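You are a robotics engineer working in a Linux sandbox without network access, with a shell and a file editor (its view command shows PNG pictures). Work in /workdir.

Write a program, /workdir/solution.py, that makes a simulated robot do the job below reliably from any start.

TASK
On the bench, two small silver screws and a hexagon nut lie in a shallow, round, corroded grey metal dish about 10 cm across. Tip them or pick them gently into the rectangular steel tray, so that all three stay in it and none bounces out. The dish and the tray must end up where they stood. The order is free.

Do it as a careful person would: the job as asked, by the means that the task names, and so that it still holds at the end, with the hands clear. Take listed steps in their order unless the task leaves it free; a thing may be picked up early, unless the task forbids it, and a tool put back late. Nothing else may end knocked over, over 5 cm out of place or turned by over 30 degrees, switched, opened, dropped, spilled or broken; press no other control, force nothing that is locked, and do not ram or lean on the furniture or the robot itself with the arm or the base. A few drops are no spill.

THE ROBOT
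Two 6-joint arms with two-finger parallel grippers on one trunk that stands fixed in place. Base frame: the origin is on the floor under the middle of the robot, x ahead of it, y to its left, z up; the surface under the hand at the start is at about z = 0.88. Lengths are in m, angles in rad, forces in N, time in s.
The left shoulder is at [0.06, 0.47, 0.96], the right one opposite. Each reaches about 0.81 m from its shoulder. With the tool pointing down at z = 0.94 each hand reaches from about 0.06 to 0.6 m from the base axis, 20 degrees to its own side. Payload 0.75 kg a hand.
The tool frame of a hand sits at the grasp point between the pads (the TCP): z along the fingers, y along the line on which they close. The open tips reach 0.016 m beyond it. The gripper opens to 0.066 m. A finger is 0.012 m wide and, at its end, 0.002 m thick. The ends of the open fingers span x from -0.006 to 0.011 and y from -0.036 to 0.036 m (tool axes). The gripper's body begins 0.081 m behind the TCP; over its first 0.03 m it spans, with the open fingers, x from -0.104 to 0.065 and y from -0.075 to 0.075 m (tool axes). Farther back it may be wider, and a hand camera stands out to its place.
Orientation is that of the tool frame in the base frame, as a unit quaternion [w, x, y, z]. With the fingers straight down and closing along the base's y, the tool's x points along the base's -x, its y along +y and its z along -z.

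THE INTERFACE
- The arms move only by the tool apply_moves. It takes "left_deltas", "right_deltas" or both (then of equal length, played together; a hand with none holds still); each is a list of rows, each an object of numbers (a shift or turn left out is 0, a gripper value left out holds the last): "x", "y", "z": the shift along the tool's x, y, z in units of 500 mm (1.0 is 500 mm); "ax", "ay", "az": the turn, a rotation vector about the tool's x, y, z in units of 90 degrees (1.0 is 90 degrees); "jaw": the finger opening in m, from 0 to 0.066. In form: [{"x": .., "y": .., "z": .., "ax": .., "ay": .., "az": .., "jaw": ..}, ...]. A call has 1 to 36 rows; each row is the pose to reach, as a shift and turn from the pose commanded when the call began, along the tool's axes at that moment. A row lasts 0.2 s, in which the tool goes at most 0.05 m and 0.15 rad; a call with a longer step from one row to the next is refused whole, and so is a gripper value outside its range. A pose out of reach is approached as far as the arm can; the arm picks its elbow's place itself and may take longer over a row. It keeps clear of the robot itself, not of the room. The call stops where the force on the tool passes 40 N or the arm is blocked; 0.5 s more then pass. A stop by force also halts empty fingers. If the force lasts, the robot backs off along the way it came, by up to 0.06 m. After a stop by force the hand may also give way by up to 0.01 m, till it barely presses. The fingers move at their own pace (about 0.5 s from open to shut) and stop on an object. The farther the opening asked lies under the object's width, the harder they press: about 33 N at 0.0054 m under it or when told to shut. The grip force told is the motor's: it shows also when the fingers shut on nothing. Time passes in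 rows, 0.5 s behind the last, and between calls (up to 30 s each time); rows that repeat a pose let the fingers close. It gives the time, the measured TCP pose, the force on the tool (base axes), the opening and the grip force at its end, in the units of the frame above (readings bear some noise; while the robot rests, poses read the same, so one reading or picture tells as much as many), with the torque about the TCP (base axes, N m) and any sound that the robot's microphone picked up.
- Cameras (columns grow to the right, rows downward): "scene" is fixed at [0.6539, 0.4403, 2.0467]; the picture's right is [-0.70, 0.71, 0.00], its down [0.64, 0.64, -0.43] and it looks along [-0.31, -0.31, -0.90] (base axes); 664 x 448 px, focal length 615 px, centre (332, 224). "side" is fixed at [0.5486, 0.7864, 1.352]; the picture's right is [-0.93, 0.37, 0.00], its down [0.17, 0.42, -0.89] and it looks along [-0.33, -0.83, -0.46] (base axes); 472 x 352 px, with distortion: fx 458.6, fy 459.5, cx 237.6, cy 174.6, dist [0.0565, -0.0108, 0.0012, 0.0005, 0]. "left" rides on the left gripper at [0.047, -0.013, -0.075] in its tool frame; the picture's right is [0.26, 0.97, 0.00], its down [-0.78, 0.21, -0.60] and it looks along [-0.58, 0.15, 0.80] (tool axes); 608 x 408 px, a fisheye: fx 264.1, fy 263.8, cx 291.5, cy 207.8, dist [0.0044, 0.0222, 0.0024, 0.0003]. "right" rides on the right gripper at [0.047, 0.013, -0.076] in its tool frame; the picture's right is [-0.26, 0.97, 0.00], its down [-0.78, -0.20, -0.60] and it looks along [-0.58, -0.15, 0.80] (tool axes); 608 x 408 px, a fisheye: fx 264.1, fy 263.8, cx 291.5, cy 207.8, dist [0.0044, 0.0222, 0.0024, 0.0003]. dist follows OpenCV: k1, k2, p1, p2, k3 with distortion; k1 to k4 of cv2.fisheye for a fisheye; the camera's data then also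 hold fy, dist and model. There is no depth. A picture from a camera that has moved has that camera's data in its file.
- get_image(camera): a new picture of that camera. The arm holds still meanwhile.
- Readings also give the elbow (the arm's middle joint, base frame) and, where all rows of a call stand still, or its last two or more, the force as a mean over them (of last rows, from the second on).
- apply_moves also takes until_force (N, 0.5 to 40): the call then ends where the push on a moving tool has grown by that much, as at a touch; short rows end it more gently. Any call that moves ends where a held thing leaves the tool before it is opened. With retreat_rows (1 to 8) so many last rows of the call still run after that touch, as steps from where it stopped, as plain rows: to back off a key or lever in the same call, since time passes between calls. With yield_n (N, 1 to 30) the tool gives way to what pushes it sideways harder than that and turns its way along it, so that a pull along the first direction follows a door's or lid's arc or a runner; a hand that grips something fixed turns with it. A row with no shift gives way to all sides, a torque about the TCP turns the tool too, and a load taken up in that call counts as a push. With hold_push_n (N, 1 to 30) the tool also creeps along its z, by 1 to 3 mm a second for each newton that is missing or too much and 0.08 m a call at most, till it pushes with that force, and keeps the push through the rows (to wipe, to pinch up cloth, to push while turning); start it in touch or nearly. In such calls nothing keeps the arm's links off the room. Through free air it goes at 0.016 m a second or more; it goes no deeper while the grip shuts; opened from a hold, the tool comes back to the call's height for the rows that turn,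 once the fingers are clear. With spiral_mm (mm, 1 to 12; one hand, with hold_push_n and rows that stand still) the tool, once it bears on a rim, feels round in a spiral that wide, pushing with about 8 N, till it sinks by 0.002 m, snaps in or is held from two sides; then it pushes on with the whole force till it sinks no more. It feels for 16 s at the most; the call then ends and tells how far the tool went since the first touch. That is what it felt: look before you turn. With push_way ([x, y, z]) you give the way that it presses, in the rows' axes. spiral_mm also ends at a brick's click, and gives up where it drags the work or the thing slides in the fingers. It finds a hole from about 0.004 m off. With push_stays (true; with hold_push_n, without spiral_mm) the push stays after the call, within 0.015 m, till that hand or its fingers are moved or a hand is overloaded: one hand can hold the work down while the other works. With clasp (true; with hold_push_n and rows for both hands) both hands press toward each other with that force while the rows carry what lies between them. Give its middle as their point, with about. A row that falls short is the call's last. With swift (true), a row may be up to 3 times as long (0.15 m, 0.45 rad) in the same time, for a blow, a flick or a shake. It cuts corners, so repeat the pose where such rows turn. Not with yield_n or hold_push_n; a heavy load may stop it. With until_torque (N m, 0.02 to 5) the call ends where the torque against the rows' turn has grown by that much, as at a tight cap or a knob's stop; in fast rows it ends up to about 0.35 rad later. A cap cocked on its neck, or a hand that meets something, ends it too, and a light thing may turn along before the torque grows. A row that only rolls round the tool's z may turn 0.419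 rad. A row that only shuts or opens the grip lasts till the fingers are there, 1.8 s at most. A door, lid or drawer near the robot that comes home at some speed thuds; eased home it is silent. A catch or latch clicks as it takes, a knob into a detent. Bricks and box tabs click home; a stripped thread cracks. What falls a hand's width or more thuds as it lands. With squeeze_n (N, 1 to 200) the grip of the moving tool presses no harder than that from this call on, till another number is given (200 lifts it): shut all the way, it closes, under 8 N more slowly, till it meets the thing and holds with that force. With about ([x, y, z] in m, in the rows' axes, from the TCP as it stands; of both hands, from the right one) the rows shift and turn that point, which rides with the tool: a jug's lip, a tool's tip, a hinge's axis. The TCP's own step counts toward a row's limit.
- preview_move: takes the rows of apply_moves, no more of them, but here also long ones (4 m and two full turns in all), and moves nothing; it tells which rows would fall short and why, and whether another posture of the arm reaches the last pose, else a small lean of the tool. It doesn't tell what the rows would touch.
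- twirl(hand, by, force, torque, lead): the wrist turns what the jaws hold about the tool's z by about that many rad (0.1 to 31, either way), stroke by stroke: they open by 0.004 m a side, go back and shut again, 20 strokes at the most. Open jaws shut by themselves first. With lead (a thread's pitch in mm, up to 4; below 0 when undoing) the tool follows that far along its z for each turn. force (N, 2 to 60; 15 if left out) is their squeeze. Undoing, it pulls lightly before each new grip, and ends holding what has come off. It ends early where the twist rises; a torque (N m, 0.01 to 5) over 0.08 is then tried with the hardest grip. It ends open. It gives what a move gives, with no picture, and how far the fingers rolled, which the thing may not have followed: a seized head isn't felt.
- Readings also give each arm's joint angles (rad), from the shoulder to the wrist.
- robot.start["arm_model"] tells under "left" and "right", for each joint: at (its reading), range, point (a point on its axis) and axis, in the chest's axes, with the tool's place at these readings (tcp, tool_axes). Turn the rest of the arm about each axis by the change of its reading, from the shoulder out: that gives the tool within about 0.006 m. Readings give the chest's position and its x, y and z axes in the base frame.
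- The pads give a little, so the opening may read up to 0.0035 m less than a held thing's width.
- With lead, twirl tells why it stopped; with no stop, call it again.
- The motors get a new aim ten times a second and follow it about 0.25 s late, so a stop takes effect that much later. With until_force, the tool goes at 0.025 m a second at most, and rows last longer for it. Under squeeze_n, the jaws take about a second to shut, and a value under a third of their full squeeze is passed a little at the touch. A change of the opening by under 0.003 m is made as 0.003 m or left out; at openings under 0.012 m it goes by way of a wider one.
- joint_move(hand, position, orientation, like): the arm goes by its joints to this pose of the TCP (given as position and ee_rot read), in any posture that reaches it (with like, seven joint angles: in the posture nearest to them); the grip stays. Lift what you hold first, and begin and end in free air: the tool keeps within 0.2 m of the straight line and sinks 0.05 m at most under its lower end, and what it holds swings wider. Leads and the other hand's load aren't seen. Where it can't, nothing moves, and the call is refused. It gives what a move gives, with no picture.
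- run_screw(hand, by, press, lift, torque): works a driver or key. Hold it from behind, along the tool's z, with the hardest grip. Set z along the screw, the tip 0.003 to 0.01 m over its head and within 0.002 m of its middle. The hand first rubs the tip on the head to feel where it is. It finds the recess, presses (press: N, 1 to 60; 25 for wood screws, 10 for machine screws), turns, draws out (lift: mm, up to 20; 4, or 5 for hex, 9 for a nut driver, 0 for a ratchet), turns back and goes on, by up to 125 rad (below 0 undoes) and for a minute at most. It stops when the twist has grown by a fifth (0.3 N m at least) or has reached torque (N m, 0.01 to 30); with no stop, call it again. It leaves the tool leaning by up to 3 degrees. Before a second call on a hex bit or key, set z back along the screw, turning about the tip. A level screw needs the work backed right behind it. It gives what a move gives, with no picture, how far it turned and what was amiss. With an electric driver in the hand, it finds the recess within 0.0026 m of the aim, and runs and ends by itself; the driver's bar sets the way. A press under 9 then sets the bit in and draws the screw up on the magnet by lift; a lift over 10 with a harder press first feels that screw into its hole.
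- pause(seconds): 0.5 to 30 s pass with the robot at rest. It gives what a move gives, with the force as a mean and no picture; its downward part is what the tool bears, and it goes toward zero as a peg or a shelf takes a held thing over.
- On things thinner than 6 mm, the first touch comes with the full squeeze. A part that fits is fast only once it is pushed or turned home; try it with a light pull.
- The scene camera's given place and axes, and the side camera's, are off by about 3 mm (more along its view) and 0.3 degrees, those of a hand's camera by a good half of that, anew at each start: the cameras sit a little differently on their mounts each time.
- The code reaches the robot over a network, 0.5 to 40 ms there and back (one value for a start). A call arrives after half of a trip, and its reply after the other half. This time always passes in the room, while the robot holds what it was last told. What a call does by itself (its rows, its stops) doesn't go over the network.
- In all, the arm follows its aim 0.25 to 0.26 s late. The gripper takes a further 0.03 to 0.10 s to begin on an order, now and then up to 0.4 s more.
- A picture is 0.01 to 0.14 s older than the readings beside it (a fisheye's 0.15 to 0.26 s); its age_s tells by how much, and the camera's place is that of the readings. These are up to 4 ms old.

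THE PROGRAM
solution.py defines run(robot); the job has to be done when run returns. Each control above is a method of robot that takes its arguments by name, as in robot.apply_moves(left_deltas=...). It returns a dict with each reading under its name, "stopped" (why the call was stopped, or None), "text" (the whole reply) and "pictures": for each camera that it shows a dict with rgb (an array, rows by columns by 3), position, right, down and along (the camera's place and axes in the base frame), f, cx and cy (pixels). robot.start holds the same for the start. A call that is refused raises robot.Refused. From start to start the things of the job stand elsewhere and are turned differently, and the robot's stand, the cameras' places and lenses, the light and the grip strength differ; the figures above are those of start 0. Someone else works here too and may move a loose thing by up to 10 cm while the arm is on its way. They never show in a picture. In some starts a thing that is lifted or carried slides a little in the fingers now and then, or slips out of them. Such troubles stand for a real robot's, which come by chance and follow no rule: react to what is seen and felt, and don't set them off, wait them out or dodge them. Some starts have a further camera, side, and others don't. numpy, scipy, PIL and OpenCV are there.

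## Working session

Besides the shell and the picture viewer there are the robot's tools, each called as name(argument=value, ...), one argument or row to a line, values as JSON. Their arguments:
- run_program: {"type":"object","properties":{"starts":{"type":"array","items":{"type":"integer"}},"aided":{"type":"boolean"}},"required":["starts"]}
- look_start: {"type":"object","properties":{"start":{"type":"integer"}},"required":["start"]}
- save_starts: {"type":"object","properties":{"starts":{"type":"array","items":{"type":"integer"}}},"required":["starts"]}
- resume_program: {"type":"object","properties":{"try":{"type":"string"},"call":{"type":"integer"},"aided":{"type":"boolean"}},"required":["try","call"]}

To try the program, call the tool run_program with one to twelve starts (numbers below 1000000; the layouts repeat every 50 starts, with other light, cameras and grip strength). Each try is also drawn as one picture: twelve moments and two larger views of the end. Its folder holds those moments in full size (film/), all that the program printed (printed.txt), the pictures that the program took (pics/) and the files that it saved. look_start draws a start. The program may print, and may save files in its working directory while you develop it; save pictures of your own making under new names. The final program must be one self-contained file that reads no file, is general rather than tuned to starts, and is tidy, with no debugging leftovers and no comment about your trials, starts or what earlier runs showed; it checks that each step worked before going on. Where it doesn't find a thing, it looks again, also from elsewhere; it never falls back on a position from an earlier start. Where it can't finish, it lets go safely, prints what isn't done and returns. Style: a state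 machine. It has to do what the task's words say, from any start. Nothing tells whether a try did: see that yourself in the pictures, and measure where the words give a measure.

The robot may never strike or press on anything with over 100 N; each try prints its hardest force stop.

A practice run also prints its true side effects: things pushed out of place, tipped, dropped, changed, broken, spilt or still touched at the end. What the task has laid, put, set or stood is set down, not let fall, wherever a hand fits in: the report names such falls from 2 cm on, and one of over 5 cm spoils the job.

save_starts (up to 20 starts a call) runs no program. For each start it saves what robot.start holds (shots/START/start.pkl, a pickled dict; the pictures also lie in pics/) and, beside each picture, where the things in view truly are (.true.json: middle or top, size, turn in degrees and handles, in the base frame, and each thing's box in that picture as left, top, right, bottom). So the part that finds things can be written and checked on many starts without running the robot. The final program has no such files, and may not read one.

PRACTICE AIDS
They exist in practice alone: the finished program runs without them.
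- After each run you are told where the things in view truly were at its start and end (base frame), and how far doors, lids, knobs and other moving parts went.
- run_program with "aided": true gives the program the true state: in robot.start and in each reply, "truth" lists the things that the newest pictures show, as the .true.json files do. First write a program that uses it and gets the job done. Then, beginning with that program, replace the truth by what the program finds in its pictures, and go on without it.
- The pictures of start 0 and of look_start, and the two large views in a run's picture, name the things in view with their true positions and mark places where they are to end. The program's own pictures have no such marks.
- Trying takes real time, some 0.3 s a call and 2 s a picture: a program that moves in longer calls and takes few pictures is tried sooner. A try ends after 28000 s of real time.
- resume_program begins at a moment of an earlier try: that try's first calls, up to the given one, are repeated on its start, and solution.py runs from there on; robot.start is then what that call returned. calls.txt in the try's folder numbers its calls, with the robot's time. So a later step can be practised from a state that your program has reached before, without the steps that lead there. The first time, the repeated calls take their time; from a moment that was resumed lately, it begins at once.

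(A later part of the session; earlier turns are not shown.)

```bash
cd /workdir && wc -l src/*.py && cat src/a_head.py src/b_parts.py
```

```text
  482 src/a_head.py
  164 src/b_parts.py
  207 src/c_arm.py
  549 src/d_job.py
 1402 total
"""Moves two screws and a nut from the round dish into the steel tray, one by one.

The arm's readings are too coarse for such small parts, so every picture of a hand camera is
matched with a map of the bench top, drawn from the scene camera.  That tells where the fingers
truly are.  All places below are in the frame of that map; lengths are in m, angles in rad.
"""
from dataclasses import dataclass, replace

import cv2
import numpy as np
from scipy.ndimage import map_coordinates
from scipy.optimize import least_squares
from scipy.spatial.transform import Rotation

BENCH_Z = 0.88
WORK_LOW, WORK_HIGH = np.array([0.15, -0.50]), np.array([0.75, 0.65])
FREE_BEHIND_DISH = 0.12    # farther back, tall things may stand

DISH_RADIUS, DISH_FACE_RADIUS, DISH_Z = 0.052, 0.047, BENCH_Z + 0.012
TRAY_HALF, TRAY_RIM_Z, TRAY_FLOOR_Z = np.array([0.075, 0.050]), BENCH_Z + 0.022, BENCH_Z + 0.004
SCREW_AXIS_Z, SCREW_SLOPE = 0.004, 0.13    # a screw lies on its head and its tip
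NUT_FLATS, NUT_HOLE, NUT_HEIGHT = 0.019, 0.010, 0.008
PART_RADIUS = 0.011

DISH_SURE, TRAY_SURE, SURE, LIKELY = 0.62, 0.72, 0.62, 0.52    # scores of fits; the last two, of parts

JAW_OPEN = 0.066
TIP_NEAR = np.array([0.0088, 0.0, 0.0157])    # corners of a finger's end, in the tool frame
TIP_FAR = np.array([-0.0016, 0.0, 0.0157])
LENS_PLACE = np.array([0.047, 0.0, -0.076])
UP = np.array([0.0, 0.0, 1.0])

LEAST_BEND, EASY_BEND = 0.6, 0.85    # of the elbow; a stretched arm reads its friction as a large force
TILT, TILTS = np.radians(30), np.radians(np.arange(9, 49, 3))    # the hand leans away from tall things
CARRY_Z, CLEAR_Z = BENCH_Z + 0.040, BENCH_Z + 0.060    # of the fingertips, with and without a part
SQUEEZE, MIN_HELD, MAX_HELD = 12, 0.002, 0.026
TRAY_ANGLES = np.radians(np.arange(0, 180, 2.5))
TRAY_SPOTS = [(0.037, 0), (-0.037, 0), (0, 0)] + [(x, y) for x in (0.018, -0.018, 0.044, -0.044)
                                                  for y in (0.016, -0.016)]
LOOKOUTS = [np.array([0.42, y]) for y in (0.1, 0.3, -0.1, -0.3)]
STRAY_RANGE = 0.17    # how far from where it fell a part is looked for
MAX_STEPS, MAX_TROUBLES = 160, 6


class Trouble(Exception):
    """A step did not work."""


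class Slip(Exception):
    """The part has left the fingers."""


# ---------------------------------------------------------------- geometry

def turn(vector):
    return cv2.Rodrigues(np.asarray(vector, float))[0]


def turn_between(start, end):
    """The rotation vector, in the base frame, that takes one orientation to another."""
    return Rotation.from_matrix(end @ start.T).as_rotvec()


def direction(angle):
    return np.array([np.cos(angle), np.sin(angle)])


def bearing(vector):
    return float(np.arctan2(vector[1], vector[0]))


def wrapped(angle, period=2 * np.pi):
    return (angle + period / 2) % period - period / 2


def norm(vector):
    return np.linalg.norm(vector, axis=-1)


def point(xy, z):
    return np.array([xy[0], xy[1], z])


def tool_axes(heading, tilt):
    """Fingers down and leaning forward along the heading; they close level, across it."""
    return turn(UP * heading) @ turn([0.0, -tilt, 0.0]) @ np.diag([-1.0, 1.0, -1.0])


class Grid:
    """A level raster: columns run along x, rows along y."""

    def __init__(self, low, high, step):
        self.low, self.step = np.asarray(low, float), step
        self.size = tuple(int(n) + 1 for n in np.round((np.asarray(high) - self.low) / step))

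    @classmethod
    def around(cls, middle, half, step):
        half = round(half / step) * step
        return cls(np.asarray(middle[:2]) - half, np.asarray(middle[:2]) + half, step)

    def places(self, fine=1):
        x, y = ((np.arange(n * fine) - (fine - 1) / 2) * self.step / fine for n in self.size)
        return np.stack(np.meshgrid(x, y), -1) + self.low

    def place(self, cell):
        return self.low + np.asarray(cell, float) * self.step

    def cell(self, xy):
        return (np.asarray(xy) - self.low) / self.step


def blur(image, sigma, mask=None):
    if mask is None:
        return cv2.GaussianBlur(image, (0, 0), sigma)
    return blur(image * mask, sigma) / (blur(mask, sigma) + 1e-6)


def correlate(image, kernel):
    return cv2.filter2D(image, -1, kernel.astype(np.float32), borderType=cv2.BORDER_CONSTANT)


# ---------------------------------------------------------------- cameras

class View:
    """A picture with its camera."""

    def __init__(self, picture):
        self.rgb = np.asarray(picture["rgb"])
        self.grey = cv2.cvtColor(self.rgb, cv2.COLOR_RGB2GRAY).astype(np.float32)
        self.position = np.array(picture["position"], float)
        axes = np.array([picture["right"], picture["down"], picture["along"]], float).T
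        self.axes = Rotation.from_matrix(axes).as_matrix()
        self.focal = np.array([picture["f"], picture.get("fy", picture["f"])])
        self.centre = np.array([picture["cx"], picture["cy"]])
        self.dist = np.asarray(picture.get("dist", np.zeros(5)), float)
        self.fisheye = picture.get("model") == "fisheye"
        lit = (blur(self.grey, 2) > 14).astype(np.uint8)
        if lit.any():    # only the corners outside the lens's circle are blind, not dark things
            cv2.fillConvexPoly(lit, cv2.convexHull(cv2.findNonZero(lit)), 1)
        self.clear = cv2.erode(lit, np.ones((9, 9), np.uint8)).astype(np.float32)

    def pixels(self, points):
        return self.lens((np.asarray(points) - self.position) @ self.axes)

    def lens(self, local):
        k = self.dist
        if self.fisheye:
            aside = np.hypot(local[..., 0], local[..., 1]) + 1e-12
            angle = np.arctan2(aside, local[..., 2])
            a2 = angle * angle
            bent = angle * (1 + a2 * (k[0] + a2 * (k[1] + a2 * (k[2] + a2 * k[3]))))
            return local[..., :2] * (bent / aside)[..., None] * self.focal + self.centre
        flat = np.clip(local[..., :2] / np.maximum(local[..., 2:], 1e-6), -1.5, 1.5)
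        x, y = flat[..., 0], flat[..., 1]
        r2 = x * x + y * y
        gain = 1 + r2 * (k[0] + r2 * (k[1] + r2 * k[4]))
        bent = np.stack([x * gain + 2 * k[2] * x * y + k[3] * (r2 + 2 * x * x),
                         y * gain + 2 * k[3] * x * y + k[2] * (r2 + 2 * y * y)], -1)
        return bent * self.focal + self.centre

    def from_above(self, grid, z, image=None, fine=1):
        """The picture laid flat on the plane at height z, and a mask of where it shows that."""
        places = grid.places(fine)
        rays = np.dstack([places, np.full(places.shape[:2], z)]) - self.position
        where = self.lens(rays @ self.axes).astype(np.float32)
        flat, seen = (cv2.remap(layer, where, None, cv2.INTER_LINEAR)
                      for layer in (self.grey if image is None else image, self.clear))
        seen *= -rays[..., 2] > 0.28 * norm(rays)
        flat, seen = (cv2.resize(layer, grid.size, interpolation=cv2.INTER_AREA)
                      for layer in (flat, seen))
        return flat, (seen > 0.99).astype(np.float32)

    def shows(self, xy, z):
        """Which of these places on the plane z are in clear sight."""
        where = self.pixels(np.c_[xy, np.full(len(xy), z)])
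        return map_coordinates(cv2.erode(self.clear, np.ones((25, 25), np.uint8)), where.T[::-1], order=0) > 0

    def slant(self, xy, z):
        """How far a point seems to shift on the plane z for each metre that it lies higher."""
        return (np.asarray(xy) - self.position[:2]) / (self.position[2] - z)


def finger_edges(width, sign):
    """One finger's outline near its end, as pairs of points: the end, the inner and outer edge."""
    aside = np.array([0.0, sign * width / 2, 0.0])
    near, far = TIP_NEAR + aside, TIP_FAR + aside
    outer = near + [0.0, sign * 0.0005, 0.0]
    return ((near, far), (far, far + [-0.0028, 0.0, -0.02]),
            (outer, outer + [0.0031, sign * 0.0114, -0.02]))


def mask_fingers(view, lens_place, lens_axes, width):
    """Takes the fingers out of the view's clear area."""
    height, length = view.grey.shape
    hidden = np.zeros((height, length), np.uint8)
    along = np.linspace(0, 1, 8)[:, None]
    for sign in (-1, 1):
        _, (far, inner), (near, outer) = finger_edges(width, sign)
        inner = view.lens((far + along * 4 * (inner - far) - lens_place) @ lens_axes)
        outer = view.lens((near + along * 3.5 * (outer - near) + along ** 2 * [0.008, 0, 0]
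                           - lens_place) @ lens_axes)
        border = length if sign > 0 else 0
        corners = [[border, outer[-1, 1]], [border, height], [inner[-1, 0], height]]
        outline = np.vstack([outer, corners, inner[::-1]])
        cv2.fillPoly(hidden, [outline.round().astype(np.int32)], 1)
    view.clear *= 1 - cv2.dilate(hidden, np.ones((7, 7), np.uint8))


def fit_lens_place(view, lens_place, lens_axes, width):
    """Where the hand's camera sits in the tool frame, by the fingertips; None if they are unclear."""
    points, tangents = [], []
    for sign in (-1, 1):
        for (start, end), way in zip(finger_edges(width, sign), (-sign, -sign, sign)):
            points += [start + t * (end - start) for t in np.linspace(0.18, 0.82, 8)]
            tangents += [0.01 * way * (end - start)] * 8
    points, tangents = np.array(points), np.array(tangents)
    smooth = blur(np.log(view.grey + 20), 0.8)
    shift = np.zeros(3)

    def project(shift_mm, these=points):
        return view.lens((these - lens_place - shift_mm / 1000) @ lens_axes)

    for reach in (12, 6, 3):
        pixels = project(shift)
        normals = (project(shift, points + tangents) - pixels)[:, ::-1] * [1, -1]
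        normals /= norm(normals)[:, None]
        steps = np.arange(-reach, reach + 0.1, 0.25)
        probes = pixels[:, None] + normals[:, None] * steps[:, None]
        rise = np.gradient(map_coordinates(smooth, [probes[..., 1], probes[..., 0]], order=1), axis=1)
        found = pixels + normals * steps[rise.argmax(1), None]
        fit = least_squares(lambda s: np.r_[((project(s) - found) * normals).sum(1), s / 4],
                            shift, loss="cauchy", f_scale=0.7)
        shift = fit.x
    if np.mean(np.abs(fit.fun[:-3]) < 1.0) < 0.8 or norm(shift) > 8:
        return None
    return lens_place + shift / 1000


# ---------------------------------------------------------------- the bench as a landmark

class BenchMap:
    """The stains and scratches of the bench top, seen from above."""

    GRID = Grid(WORK_LOW - 0.03, WORK_HIGH + 0.03, 0.0015)
    SPREAD = np.array([0.008] * 3 + [0.07] * 3)    # how far readings lie from the truth

    def __init__(self, view, raised):
        self.texture, self.known = self.flatten(view, self.GRID, raised)

    @staticmethod
    def flatten(view, grid, raised):
        """The bench's texture at even contrast, without what the raised things hide."""
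        flat, seen = view.from_above(grid, BENCH_Z, np.log(view.grey + 8), fine=2)
        for thing in raised:
            foot = thing.outline()
            top = foot + view.slant(foot, thing.top) * (thing.top - BENCH_Z)
            hull = cv2.convexHull(grid.cell(np.vstack([foot, top])).round().astype(np.int32))
            cv2.fillConvexPoly(seen, hull, 0)
            cv2.polylines(seen, [hull], True, 0, 5)
        band = blur(flat, 0.9, seen) - blur(flat, 5, seen)
        return band / np.sqrt(blur(band * band, 6, seen) + 1e-4) * seen, seen

    def extend(self, view, raised):
        """Fills blank areas of the map from a view whose place is known."""
        texture, seen = self.flatten(view, self.GRID, raised)
        new = (seen > 0) & (self.known == 0)
        self.texture[new], self.known[new] = texture[new], 1

    def matches(self, view, raised, search, half):
        """Pairs of bench points: where the view puts a patch, and where the map has it."""
        first = np.maximum(self.GRID.cell(view.position[:2] - 0.33).astype(int), 0)
        last = np.minimum(self.GRID.cell(view.position[:2] + 0.33).astype(int),
                          np.array(self.GRID.size) - 1)
        grid = Grid(self.GRID.place(first), self.GRID.place(last), self.GRID.step)
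        texture, seen = self.flatten(view, grid, raised)
        cover = cv2.blur(seen, (2 * half + 1,) * 2)
        chart, wide = self.texture[first[1]:, first[0]:], half + search
        pairs = []
        for row in range(wide, grid.size[1] - wide, half):
            for col in range(wide, grid.size[0] - wide, half):
                if cover[row, col] < 0.8:
                    continue
                fits = cv2.matchTemplate(chart[row - wide:row + wide + 1, col - wide:col + wide + 1],
                                         texture[row - half:row + half + 1, col - half:col + half + 1],
                                         cv2.TM_CCOEFF_NORMED)
                _, best, _, (x, y) = cv2.minMaxLoc(fits)
                if best > 0.5 and 0 < min(x, y) and max(x, y) < 2 * search:
                    peak = [0.5 * (a - c) / (a - 2 * b + c - 1e-9)
                            for a, b, c in (fits[y, x - 1:x + 2], fits[y - 1:y + 2, x])]
                    pairs.append([[col, row], np.array([col + x, row + y]) - search + peak])
        places = grid.place(np.reshape(pairs, (-1, 2, 2)))
        return np.concatenate([places, np.full((len(places), 2, 1), BENCH_Z)], -1)

    def locate(self, view, tcp, guess, raised):
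        """Corrects the view's place; returns that shift and turn about the TCP, or None."""
        read_position, read_axes = view.position, view.axes
        rng = np.random.default_rng(0)
        error = np.array(guess, float)

        def placed(error):
            rotation = turn(error[3:])
            return tcp + error[:3] + rotation @ (read_position - tcp), rotation @ read_axes

        for search, half, slack in ((22, 11, 3.0), (7, 9, 1.3), (3, 8, 1.3)):
            view.position, view.axes = placed(error)
            pairs = self.matches(view, raised, search, half)
            if len(pairs) < 8:
                return None
            rays = (pairs[:, 0] - view.position) @ view.axes
            rays /= norm(rays)[:, None]

            def misses(error):
                position, axes = placed(error)
                return np.cross(rays @ axes.T, pairs[:, 1] - position) / 0.0006

            miss = misses(error)
            slope = np.stack([misses(error + 1e-5 * e) - miss for e in np.eye(6)], -1) / 1e-5

            def solve(weights):
                rows = (slope * weights[:, None, None]).reshape(-1, 6)
                return np.linalg.solve(rows.T @ rows + np.diag(self.SPREAD ** -2),
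                                       -rows.T @ (miss * weights[:, None]).ravel()
                                       - error / self.SPREAD ** 2)

            def agreement(step):
                return 1 / (1 + (norm(miss + slope @ step) / slack) ** 2)

            trials = [solve((rng.permutation(len(pairs)) < 3).astype(float)) for _ in range(150)]
            step = max(trials, key=lambda step: agreement(step).sum())
            for _ in range(8):
                step = solve(agreement(step))
            error = error + step
        agreed = agreement(step) > 0.3
        if agreed.sum() < 25 or agreed.mean() < 0.5 or np.any(np.abs(error) > 4 * self.SPREAD):
            return None
        view.position, view.axes = placed(error)
        return error


def find_front_edge(view, inside):
    """The x of the bench's front edge: the first long straight line from a place toward the robot."""
    grid = Grid((WORK_LOW[0], inside[1] - 0.25), (inside[0], inside[1] + 0.25), 0.002)
    flat, seen = view.from_above(grid, BENCH_Z, np.log(view.grey + 8), fine=2)
    steps = np.ma.masked_where(seen[:, 2:] * seen[:, :-2] == 0, flat[:, 2:] - flat[:, :-2])
    lines = np.flatnonzero(np.abs(np.ma.median(steps, axis=0)).filled(0) > 0.3)
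    return grid.place((lines.max(initial=0), 0))[0]


# ---------------------------------------------------------------- the dish and the tray

@dataclass
class Dish:
    xy: np.ndarray
    score: float = 0.0
    top = DISH_Z

    def outline(self):
        return self.xy + DISH_RADIUS * direction(np.linspace(0, 2 * np.pi, 24)).T

    def depth(self, xy):
        """How far inside the edge a place lies; below zero outside."""
        return DISH_RADIUS - norm(xy - self.xy)

    def gap(self, xy):
        return -self.depth(xy)


@dataclass
class Tray:
    xy: np.ndarray
    angle: float
    score: float = 0.0
    top = TRAY_RIM_Z

    def place(self, local):
        return self.xy + np.asarray(local) @ turn(UP * self.angle)[:2, :2].T

    def outline(self):
        return self.place(TRAY_HALF * [[1, 1], [-1, 1], [-1, -1], [1, -1]])

    def depth(self, xy):
        """How far inside the edge a place lies; below zero outside."""
        return (TRAY_HALF - np.abs((xy - self.xy) @ turn(UP * self.angle)[:2, :2])).min(-1)

    def gap(self, xy):
        return np.abs(self.depth(xy) - 0.002) - 0.002

    def stands_like(self, other, slack):
        return max(norm(self.xy - other.xy), 0.1 * abs(wrapped(self.angle - other.angle, np.pi))) < slack


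@dataclass
class Backdrop:
    """The tall things at the back of the bench, taken as one wall."""
    x: float
    top = BENCH_Z + 0.17

    def gap(self, xy):
        return self.x - xy[..., 0]


def edge_field(flat, seen, sigma, floor):
    """Edge directions as doubled-angle vectors: of length one on a clean edge, else short."""
    smooth = blur(flat, sigma, seen)
    gy, gx = np.gradient(smooth)
    seen = cv2.erode(seen, np.ones((3, 3), np.uint8))
    energy = blur(gx * gx + gy * gy, sigma) + floor ** 2
    return blur(gx * gx - gy * gy, sigma) / energy * seen, blur(2 * gx * gy, sigma) / energy * seen


def line_field(flat, seen, sigma, floor):
    """The same for thin light lines."""
    gy, gx = np.gradient(blur(flat, sigma, seen))
    (gxy, gxx), gyy = np.gradient(gx), np.gradient(gy, axis=0)
    a, b = gyy - gxx, -2 * gxy
    seen = cv2.erode(seen, np.ones((5, 5), np.uint8)) * (gxx + gyy < 0)
    energy = np.sqrt(blur(a * a + b * b, 1.5 * sigma) + floor ** 2)
    return np.clip(a / energy, -1.5, 1.5) * seen, np.clip(b / energy, -1.5, 1.5) * seen


def splat(cells, weights, half):
    """A kernel that holds the weights at cells counted from its middle."""
    kernel = np.zeros((2 * half + 1,) * 2)
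    base = np.floor(cells).astype(int)
    for corner in ((0, 0), (0, 1), (1, 0), (1, 1)):
        share = (1 - np.abs(cells - base - corner)).prod(1)
        np.add.at(kernel, tuple((base + corner + half).T[::-1]), weights * share)
    return kernel


def edge_score(field, offsets, normals, step):
    """For each cell, how well an outline about it runs along the edges (1 at best)."""
    half = int(np.abs(offsets).max() / step) + 2
    return sum(correlate(layer, splat(offsets / step, wave(2 * normals) / len(normals), half))
               for layer, wave in zip(field, (np.cos, np.sin)))


def best_cell(scores, grid):
    _, score, _, cell = cv2.minMaxLoc(scores)
    return score, grid.place(cell)


def find_dish(view, grid):
    """The best fit of the dish: a light ring round a face with a pale middle."""
    flat, seen = view.from_above(grid, DISH_Z, np.log(view.grey + 8), fine=2)
    field = edge_field(flat, seen, 0.8, 0.008)
    angles = np.linspace(0, 2 * np.pi, 160, endpoint=False)
    half = int(0.06 / grid.step) + 2

    def ring(image, radius):
        return correlate(image, splat(radius * direction(angles).T / grid.step, 1 / len(angles), half))

    def shade(*radii):
        return sum(ring(flat * seen, r) for r in radii) / (sum(ring(seen, r) for r in radii) + 1e-3)

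    edges = sum(edge_score(field, radius * direction(angles).T, angles, grid.step)
                for radius in (DISH_FACE_RADIUS, DISH_RADIUS)) / 2
    face = shade(0.041, 0.044)
    light_ring = np.clip((shade(0.0495) - face) / 0.1, 0, 1)
    pale_middle = np.clip((shade(0.010, 0.016, 0.022) - face) / 0.15, 0, 1)
    score, xy = best_cell(edges * np.sqrt(light_ring * pale_middle), grid)
    return Dish(xy, score)


def find_tray(view, grid, angles, share=0.8, middles=1.0):
    """The best fit of the tray's rim, of which at least that share should be in sight."""
    flat, seen = view.from_above(grid, TRAY_RIM_Z, np.log(view.grey + 8), fine=2)
    field = (0.4 * np.array(edge_field(flat, seen, 0.8, 0.006))
             + 0.6 * np.array(line_field(flat, seen, 0.8, 0.01)))
    seen = cv2.erode(seen, np.ones((3, 3), np.uint8))
    long, short = TRAY_HALF - 0.0015
    sides = [((x, s * short), np.pi / 2) for x in np.arange(-0.066, 0.067, 0.001) for s in (-1, 1)]
    sides += [((s * long, y), 0.0) for y in np.arange(-0.041, 0.042, 0.001) for s in (-1, 1)]
    offsets, normals = (np.array(column) for column in zip(*sides))
    fits = []
    for angle in angles:
        rim = Tray(np.zeros(2), angle).place(offsets)
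        shown = correlate(seen, splat(rim / grid.step, 1 / len(rim), int(0.09 / grid.step) + 2))
        scores = edge_score(field, rim, normals + angle, grid.step) / np.maximum(shown, share)
        score, xy = best_cell(scores * middles, grid)
        fits.append(Tray(xy, angle, score))
    return max(fits, key=lambda tray: tray.score)


# ---------------------------------------------------------------- the screws and the nut

GRAIN = {DISH_Z: 0.02, BENCH_Z: 0.008, TRAY_FLOOR_Z: 0.004}    # the fine detail of each bare floor
GIRTH = {"nut": 0.007, "screw": 0.0015, "lump": 0.012}    # the kinds of part, the surest first


@dataclass
class Part:
    kind: str
    xy: np.ndarray
    floor: float    # the height of what it lies on
    angle: float    # a screw's way from head to tip; the way that a nut's flat faces
    score: float

    @property
    def top(self):
        return self.floor + 0.010

    def gap(self, xy):
        return norm(xy - self.xy) - PART_RADIUS

    def overlaps(self, other):
        """Whether the two can't both be there: a screw counts as a thin rod, the rest as discs."""
        ours, theirs = (part.xy + np.linspace(-0.009, 0.009, 13)[:, None] * direction(part.angle)
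                        * (part.kind == "screw") for part in (self, other))
        return norm(ours[:, None] - theirs).min() < GIRTH[self.kind] + GIRTH[other.kind]


def shifted(image, cells):
    """The image as read so many cells away from each cell."""
    return cv2.warpAffine(image, np.c_[np.eye(2), -np.asarray(cells)], image.shape[::-1],
                          borderMode=cv2.BORDER_REPLICATE)


def peaks(scores, grid, least, apart=0.008):
    """The cells (row, column) where the scores peak, best first."""
    scores, found = scores.copy(), []
    while len(found) < 8:
        _, score, _, cell = cv2.minMaxLoc(scores)
        if score < least:
            break
        found.append(cell[::-1])
        cv2.circle(scores, cell, int(apart / grid.step), -1, -1)
    return found


def near_rims(view, places, level, floor, raised):
    """Which places on that level the walls of the dish and the tray seem to cover."""
    slant = view.slant(places, level)
    return np.any([np.abs(thing.depth(places - slant * (z - level)) - 0.002) < 0.005
                   for thing in raised for z in (thing.top, (thing.top + floor) / 2, floor)], 0)


def screw_scores(view, grid, floor, angles, raised):
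    """For each angle and cell, how much a bright shank with a head stands out there."""
    level, places, mm = floor + SCREW_AXIS_Z, grid.places(), 0.001 / grid.step
    colour, seen = view.from_above(grid, level, np.log(view.rgb + np.float32(8)))
    grey, blueness = colour.mean(-1), colour[..., 2] - colour[..., :2].mean(-1)
    sparkle = np.sqrt(blur((blur(grey, 0.4 * mm, seen) - blur(grey, 0.8 * mm, seen)) ** 2, 0.8 * mm, seen))
    silver = grey + 3 * blur(blueness, 0.6 * mm, seen) + 0.6 * np.log(sparkle + GRAIN[floor])
    silver = blur(np.where(seen > 0, silver, blur(silver, 4 * mm, seen)), 0.6 * mm)
    blob = blur(silver, 1.3 * mm)
    slant = view.slant(places, level)
    rims = near_rims(view, places, level, floor, raised).astype(np.float32)
    scores = []
    for angle in angles:
        along = (direction(angle) - slant.mean((0, 1)) * SCREW_SLOPE) * mm
        across = direction(angle + np.pi / 2) * mm

        def at(image, u, v=0.0):
            return shifted(image, u * along + v * across)

        def beside(image, *spots):
            return np.array([at(image, u, sign * v) for u, v in spots for sign in (-1, 1)])

        bar = correlate(silver, splat(np.linspace(-2, 2, 9)[:, None] * along, 1 / 9, int(4 * mm) + 2))
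        flanks = beside(bar, (0, 4.6))
        ridge = bar - (flanks.max(0) + flanks.mean(0)) / 2
        shank = [at(ridge, u) for u in (-3, 1, 5, 8.5)]
        head = at(blob, -8.5) - beside(blob, (-15, 1.5), (-13.5, 6), (-8.5, 8.5)).max(0)
        neck = beside(blob, (-8, 2.7)).mean(0) - beside(blob, (-2.5, 4.4)).mean(0)
        tip = at(bar, 8) - beside(blob, (15, 1.3), (13.5, 5)).max(0)
        cues = np.tanh(np.array(shank + [head, neck, tip]) / 0.5)
        score = (cues[:4].mean(0) + cues[4:].mean(0) + cues.min(0)) / 3
        score -= 0.13 * sum(at(rims, u) for u in (-8, 0, 8))
        scores.append(score * at(seen, -10) * at(seen, 10))
    return np.array(scores)


def find_screws(view, grid, floor, allowed, raised, least):
    angles = np.radians(np.arange(0, 360, 10))
    scores = screw_scores(view, grid, floor, angles, raised) * allowed
    found = []
    for row, col in peaks(scores.max(0), grid, least):
        rough = grid.place((col, row))
        close = Grid.around(rough, 0.02, 0.0004)
        turns = angles[scores[:, row, col].argmax()] + np.radians(np.arange(-10, 11, 2))
        fine = screw_scores(view, close, floor, turns, raised) * (norm(close.places() - rough) < 0.003)
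        best, row, col = np.unravel_index(fine.argmax(), fine.shape)
        found.append(Part("screw", close.place((col, row)), floor, turns[best], float(fine.max())))
    return found


def find_nuts(view, grid, floor, allowed, least):
    """Hexagons with a dark hole, seen on the level of their top face."""
    flat, seen = view.from_above(grid, floor + NUT_HEIGHT, np.log(view.grey + 8))
    mm = 0.001 / grid.step
    field = edge_field(flat, seen, 0.6 * mm, 0.008 / mm)
    smooth = blur(flat, mm, seen)
    ring, hole = (np.array([shifted(smooth, radius * mm * direction(angle))
                            for angle in np.radians(np.arange(0, 360, 30))]) for radius in (7.3, 2.2))
    dark = np.sqrt(np.clip((np.sort(ring, 0)[1] - hole.mean(0)) / 0.15, 0, 1))
    angles = np.radians(np.arange(0, 60, 10))
    scores = []
    for angle in angles:
        normals = np.repeat(angle + np.arange(6) * np.pi / 3, 7)
        sides = (direction(normals) + np.tile(np.linspace(-0.42, 0.42, 7), 6) * direction(normals + np.pi / 2)).T
        edges = sum(edge_score(field, sides * size / 2, normals, grid.step) for size in (NUT_HOLE, NUT_FLATS))
        scores.append(edges / 2 * dark * allowed)
    scores = np.array(scores)
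    return [Part("nut", grid.place((col, row)), floor, angles[scores[:, row, col].argmax()],
                 float(scores[:, row, col].max())) for row, col in peaks(scores.max(0), grid, least)]


def floor_at(xy, dish, tray):
    return np.where(dish.depth(xy) > 0, DISH_Z, np.where(tray.depth(xy) > 0, TRAY_FLOOR_Z, BENCH_Z))


def merged(parts):
    """The parts, best first, without those that lie on top of a better one."""
    kept = []
    for part in sorted(parts, key=lambda part: (list(GIRTH).index(part.kind), -part.score)):
        if not any(part.overlaps(other) for other in kept):
            kept.append(part)
    return kept


def find_parts(view, middle, radius, floor, dish, tray, least):
    """The screws and nuts that lie on this floor within the radius."""
    grid = Grid.around(middle, radius + 0.016, 0.0007)
    places = grid.places()
    allowed = (floor_at(places, dish, tray) == floor) & (norm(places - middle) < radius) & (tray.gap(places) > 0.002)
    return merged(find_nuts(view, grid, floor, allowed, LIKELY)
                  + find_screws(view, grid, floor, allowed, (dish, tray), least))


def find_lumps(views, middle, radius, floor, dish, tray):
    """Parts in odd poses, such as a nut on edge: small spots that differ between two views."""
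    grid = Grid.around(middle, radius + 0.035, 0.001)
    places = grid.places()
    flats, shown = [], (floor_at(places, dish, tray) == floor).astype(np.float32)
    for view in views:
        flat, seen = view.from_above(grid, floor, np.log(view.grey + 8))
        flats.append(flat)
        shown *= seen * ~near_rims(view, places, floor, floor, (dish, tray))
    change = flats[0] - flats[1]
    change = np.sqrt(blur(((blur(change, 1, shown) - blur(change, 4, shown)) * shown) ** 2, 5))
    around = np.max([shifted(change, 26 * way) for way in direction(np.radians(np.arange(0, 360, 15))).T], 0)
    scores = 9 * (change - around) * (norm(places - middle) < radius)
    spots = [(grid.place((col, row)), float(scores[row, col])) for row, col in peaks(scores, grid, SURE, 0.025)]
    return [Part("lump", xy - sum(view.slant(xy, floor) for view in views) * 0.005, floor, 0.0, score)
            for xy, score in spots]
```

```bash
cd /workdir && cat src/c_arm.py
```

```text
# ---------------------------------------------------------------- the arms

class Chain:
    """The kinematics of one arm."""

    def __init__(self, start, side):
        model = start["arm_model"][side]
        chest = np.array(start["chest position"])
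        self.used = [i for i, axis in enumerate(model["axis"]) if norm(np.array(axis)) > 0.5]
        self.zero, self.limits, self.points, self.axes = (
            np.array(model[key])[self.used] for key in ("at", "range", "point", "axis"))
        self.points += chest
        self.axes /= norm(self.axes)[:, None]
        self.tcp = np.array(model["tcp"]) + chest
        self.tool = Rotation.from_matrix(np.array(model["tool_axes"]).T).as_matrix()
        self.shoulder = self.points[1]
        self.wrist = self.tool.T @ (self.points[4] - self.tcp)
        place, axes, _ = self.forward(np.where(np.arange(6) == 2, LEAST_BEND, self.zero))
        self.length = norm(place + axes @ self.wrist - self.shoulder)

    def forward(self, joints):
        """The tool's place and axes, and their Jacobian."""
        rotation, shift, axes, points = np.eye(3), np.zeros(3), [], []
        for axis, pivot, angle in zip(self.axes, self.points, joints - self.zero):
            axes.append(rotation @ axis)
            points.append(rotation @ pivot + shift)
            step = turn(axis * angle)
            shift = shift + rotation @ (pivot - step @ pivot)
            rotation = rotation @ step
        place = rotation @ self.tcp + shift
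        jacobian = np.vstack([np.cross(axes, place - np.array(points)).T, np.transpose(axes)])
        return place, rotation @ self.tool, jacobian

    def inverse(self, place, axes, seed):
        """The joint angles near the seed that give this pose, or None."""
        joints = np.array(seed)
        for _ in range(40):
            now, now_axes, jacobian = self.forward(joints)
            miss = np.r_[place - now, turn_between(now_axes, axes)]
            if np.abs(miss).max() < 2e-5:
                return joints
            step = np.linalg.solve(jacobian.T @ jacobian + 1e-5 * np.eye(6), jacobian.T @ miss)
            joints = np.clip(joints + step * min(1, 0.3 / np.abs(step).max()),
                             self.limits[:, 0] + 0.05, self.limits[:, 1] - 0.05)
        return None

    def posture(self, place, axes):
        """The elbow-up joint angles for a pose, or None where the arm would be strained."""
        if norm(place + axes @ self.wrist - self.shoulder) > self.length:
            return None
        swing = wrapped(bearing(place - self.shoulder) - bearing(self.tcp - self.shoulder))
        seed = np.array([self.zero[0] + swing * self.axes[0, 2], 0.3, 1.3, 0.0, 1.1, 0.0])
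        joints = self.inverse(place, axes, seed)
        if joints is None or joints[2] < LEAST_BEND or joints[4] < 0.35 or np.abs(joints[[3, 5]]).max() > 2.4:
            return None
        return joints


class Arm:
    """One arm, steered by where its fingers truly are.

    Friction leaves each joint short of its aim, by an amount that depends on the way it last
    moved.  The aims are led by that amount.
    """

    def __init__(self, robot, side):
        self.robot, self.side = robot, side
        self.chain = Chain(robot.start, side)
        self.error = np.zeros(6)    # true pose less read pose: a shift, and a turn about the TCP
        self.lenses = []
        self.aim, self.synced = None, False
        self.take(robot.start)

    def take(self, reply):
        """Takes in the readings of a reply; False if the robot broke the call off."""
        self.read_place = np.array(reply[self.side + "_position"])
        self.read_axes = Rotation.from_quat(np.roll(reply[self.side + "_ee_rot"], -1)).as_matrix()
        self.width = reply[self.side + "_gripper_width"]
        joints = np.array(reply[self.side + "_joint angles"])[self.chain.used]
        place, _, jacobian = self.chain.forward(joints)
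        self.joints = joints + np.linalg.pinv(jacobian[:3], 0.05) @ (self.read_place - place)
        if reply.get("stopped") or self.aim is None:
            self.aim, self.synced = self.joints.copy(), False
        return not reply.get("stopped")

    @property
    def place(self):
        return self.read_place + self.error[:3]

    @property
    def axes(self):
        return turn(self.error[3:]) @ self.read_axes

    @property
    def tip(self):
        return self.place + self.axes @ TIP_NEAR

    def as_read(self, place, axes):
        return place - self.error[:3], turn(self.error[3:]).T @ axes

    def posture(self, place, axes):
        return self.chain.posture(*self.as_read(place, axes))

    def heading_to(self, xy):
        return bearing(np.asarray(xy[:2]) - self.chain.shoulder[:2])

    def lag(self, joints):
        """Reading less aim of each joint after a move up (first row) and down (second row)."""
        lever = norm(self.chain.forward(joints)[0][:2] - self.chain.shoulder[:2])
        return np.array([[-0.002, 0.041 * lever - 0.017, -0.001, -0.002, -0.003, -0.002],
                         [0.003, 0.089 * lever - 0.005, 0.014, 0.002, 0.005, 0.002]])

    def swing(self, place, axes):
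        """A long move through free air, which also makes the arm's aim known."""
        joints = self.posture(place, axes)
        if joints is None:
            raise Trouble(f"the {self.side} hand can't reach {np.round(place, 2)}")
        place, axes = self.as_read(place, axes)
        like = np.zeros(7)
        like[self.chain.used] = joints
        reply = self.robot.joint_move(
            hand=self.side, position=place.tolist(), like=like.tolist(),
            orientation=np.roll(Rotation.from_matrix(axes).as_quat(), 1).tolist())
        self.aim, self.synced = joints, True
        self.take(reply)

    def play(self, aims, jaw=None, **options):
        """Runs rows of joint aims; False if the robot broke the call off."""
        origin, origin_axes, _ = self.chain.forward(self.aim)
        rows = []
        for aim in aims:
            place, axes, _ = self.chain.forward(aim)
            shift = origin_axes.T @ (place - origin) / 0.5
            swivel = origin_axes.T @ turn_between(origin_axes, axes) / (np.pi / 2)
            rows.append(dict(zip(("x", "y", "z", "ax", "ay", "az"), np.r_[shift, swivel].tolist())))
            if jaw is not None:
                rows[-1]["jaw"] = float(jaw)
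        reply = self.robot.apply_moves(**{self.side + "_deltas": rows}, **options)
        self.aim = aims[-1]
        return self.take(reply)

    def glide(self, *poses, step=0.02, jaw=None):
        """Moves in straight lines through the poses; False if the robot broke the move off."""
        aims, joints, expected = [self.aim], self.joints, self.joints.copy()
        for pose in poses:
            start, start_axes, _ = self.chain.forward(joints)
            end, end_axes = self.as_read(*pose)
            swivel = turn_between(start_axes, end_axes)
            count = int(max(norm(end - start) / step, norm(swivel) / 0.09)) + 1
            for share in np.arange(1, count + 1) / count:
                joints = self.chain.inverse(start + share * (end - start),
                                            turn(share * swivel) @ start_axes, joints)
                if joints is None:
                    raise Trouble(f"the {self.side} hand can't reach {np.round(pose[0], 2)}")
                moving = np.abs(joints - expected) > 0.001
                aim = joints - np.where(joints > expected, *self.lag(joints))
                aims += self.bridge(aims[-1], np.where(moving, aim, aims[-1]))
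                expected[moving] = joints[moving]
        aims = aims[1:] + aims[-1:] * 2
        return all(self.play(aims[first:first + 36], jaw) for first in range(0, len(aims), 36))

    def bridge(self, start, end):
        """Rows from one aim to the next, none of them too long for the robot."""
        (a, a_axes, _), (b, b_axes, _) = self.chain.forward(start), self.chain.forward(end)
        count = int(max(norm(b - a) / 0.047, norm(turn_between(a_axes, b_axes)) / 0.14)) + 1
        return [start + (end - start) * (i + 1) / count for i in range(count)]

    def rise(self, height):
        """Lifts the fingertips to that height, drawing back toward the shoulder if it must."""
        lift = UP * max(height - self.tip[2], 0.0)
        inward = -point(direction(self.heading_to(self.place)), 0.0)
        for back in (0.0, 0.02, 0.04, 0.07):
            if self.posture(self.place + lift + back * inward, self.axes) is not None:
                break
        first = lift * min(1.0, 0.025 / (lift[2] + 1e-6))
        return self.glide((self.place + first, self.axes), (self.place + lift + back * inward, self.axes))

    def relax(self):
        """Aims each joint at the middle of its slack, so that the hand stays put but doesn't press."""
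        aims = self.bridge(self.aim, self.joints - self.lag(self.joints).mean(0))
        return self.play(aims + aims[-1:])

    def set_jaw(self, width, rows=3, **options):
        return self.play([self.aim] * rows, width, **options)

    def wait(self, seconds):
        self.take(self.robot.pause(seconds=seconds))

    def look(self, chart, raised):
        """A picture that is placed on the map; it also tells the hand's true pose.  Or None."""
        self.wait(0.5)
        view = View(self.robot.get_image(camera=self.side)["pictures"][self.side])
        given = self.read_axes.T @ (view.position - self.read_place)
        lens_axes = self.read_axes.T @ view.axes
        if len(self.lenses) < 5 and self.width > 0.05:
            fitted = fit_lens_place(view, given, lens_axes, self.width)
            self.lenses += [] if fitted is None else [fitted]
        lens = np.median(self.lenses, axis=0) if self.lenses else given
        view.position = self.read_place + self.read_axes @ lens
        mask_fingers(view, lens, lens_axes, self.width)
        error = chart.locate(view, self.read_place, self.error, raised)
        if error is None:
            return None
        self.error = error
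        return view
```

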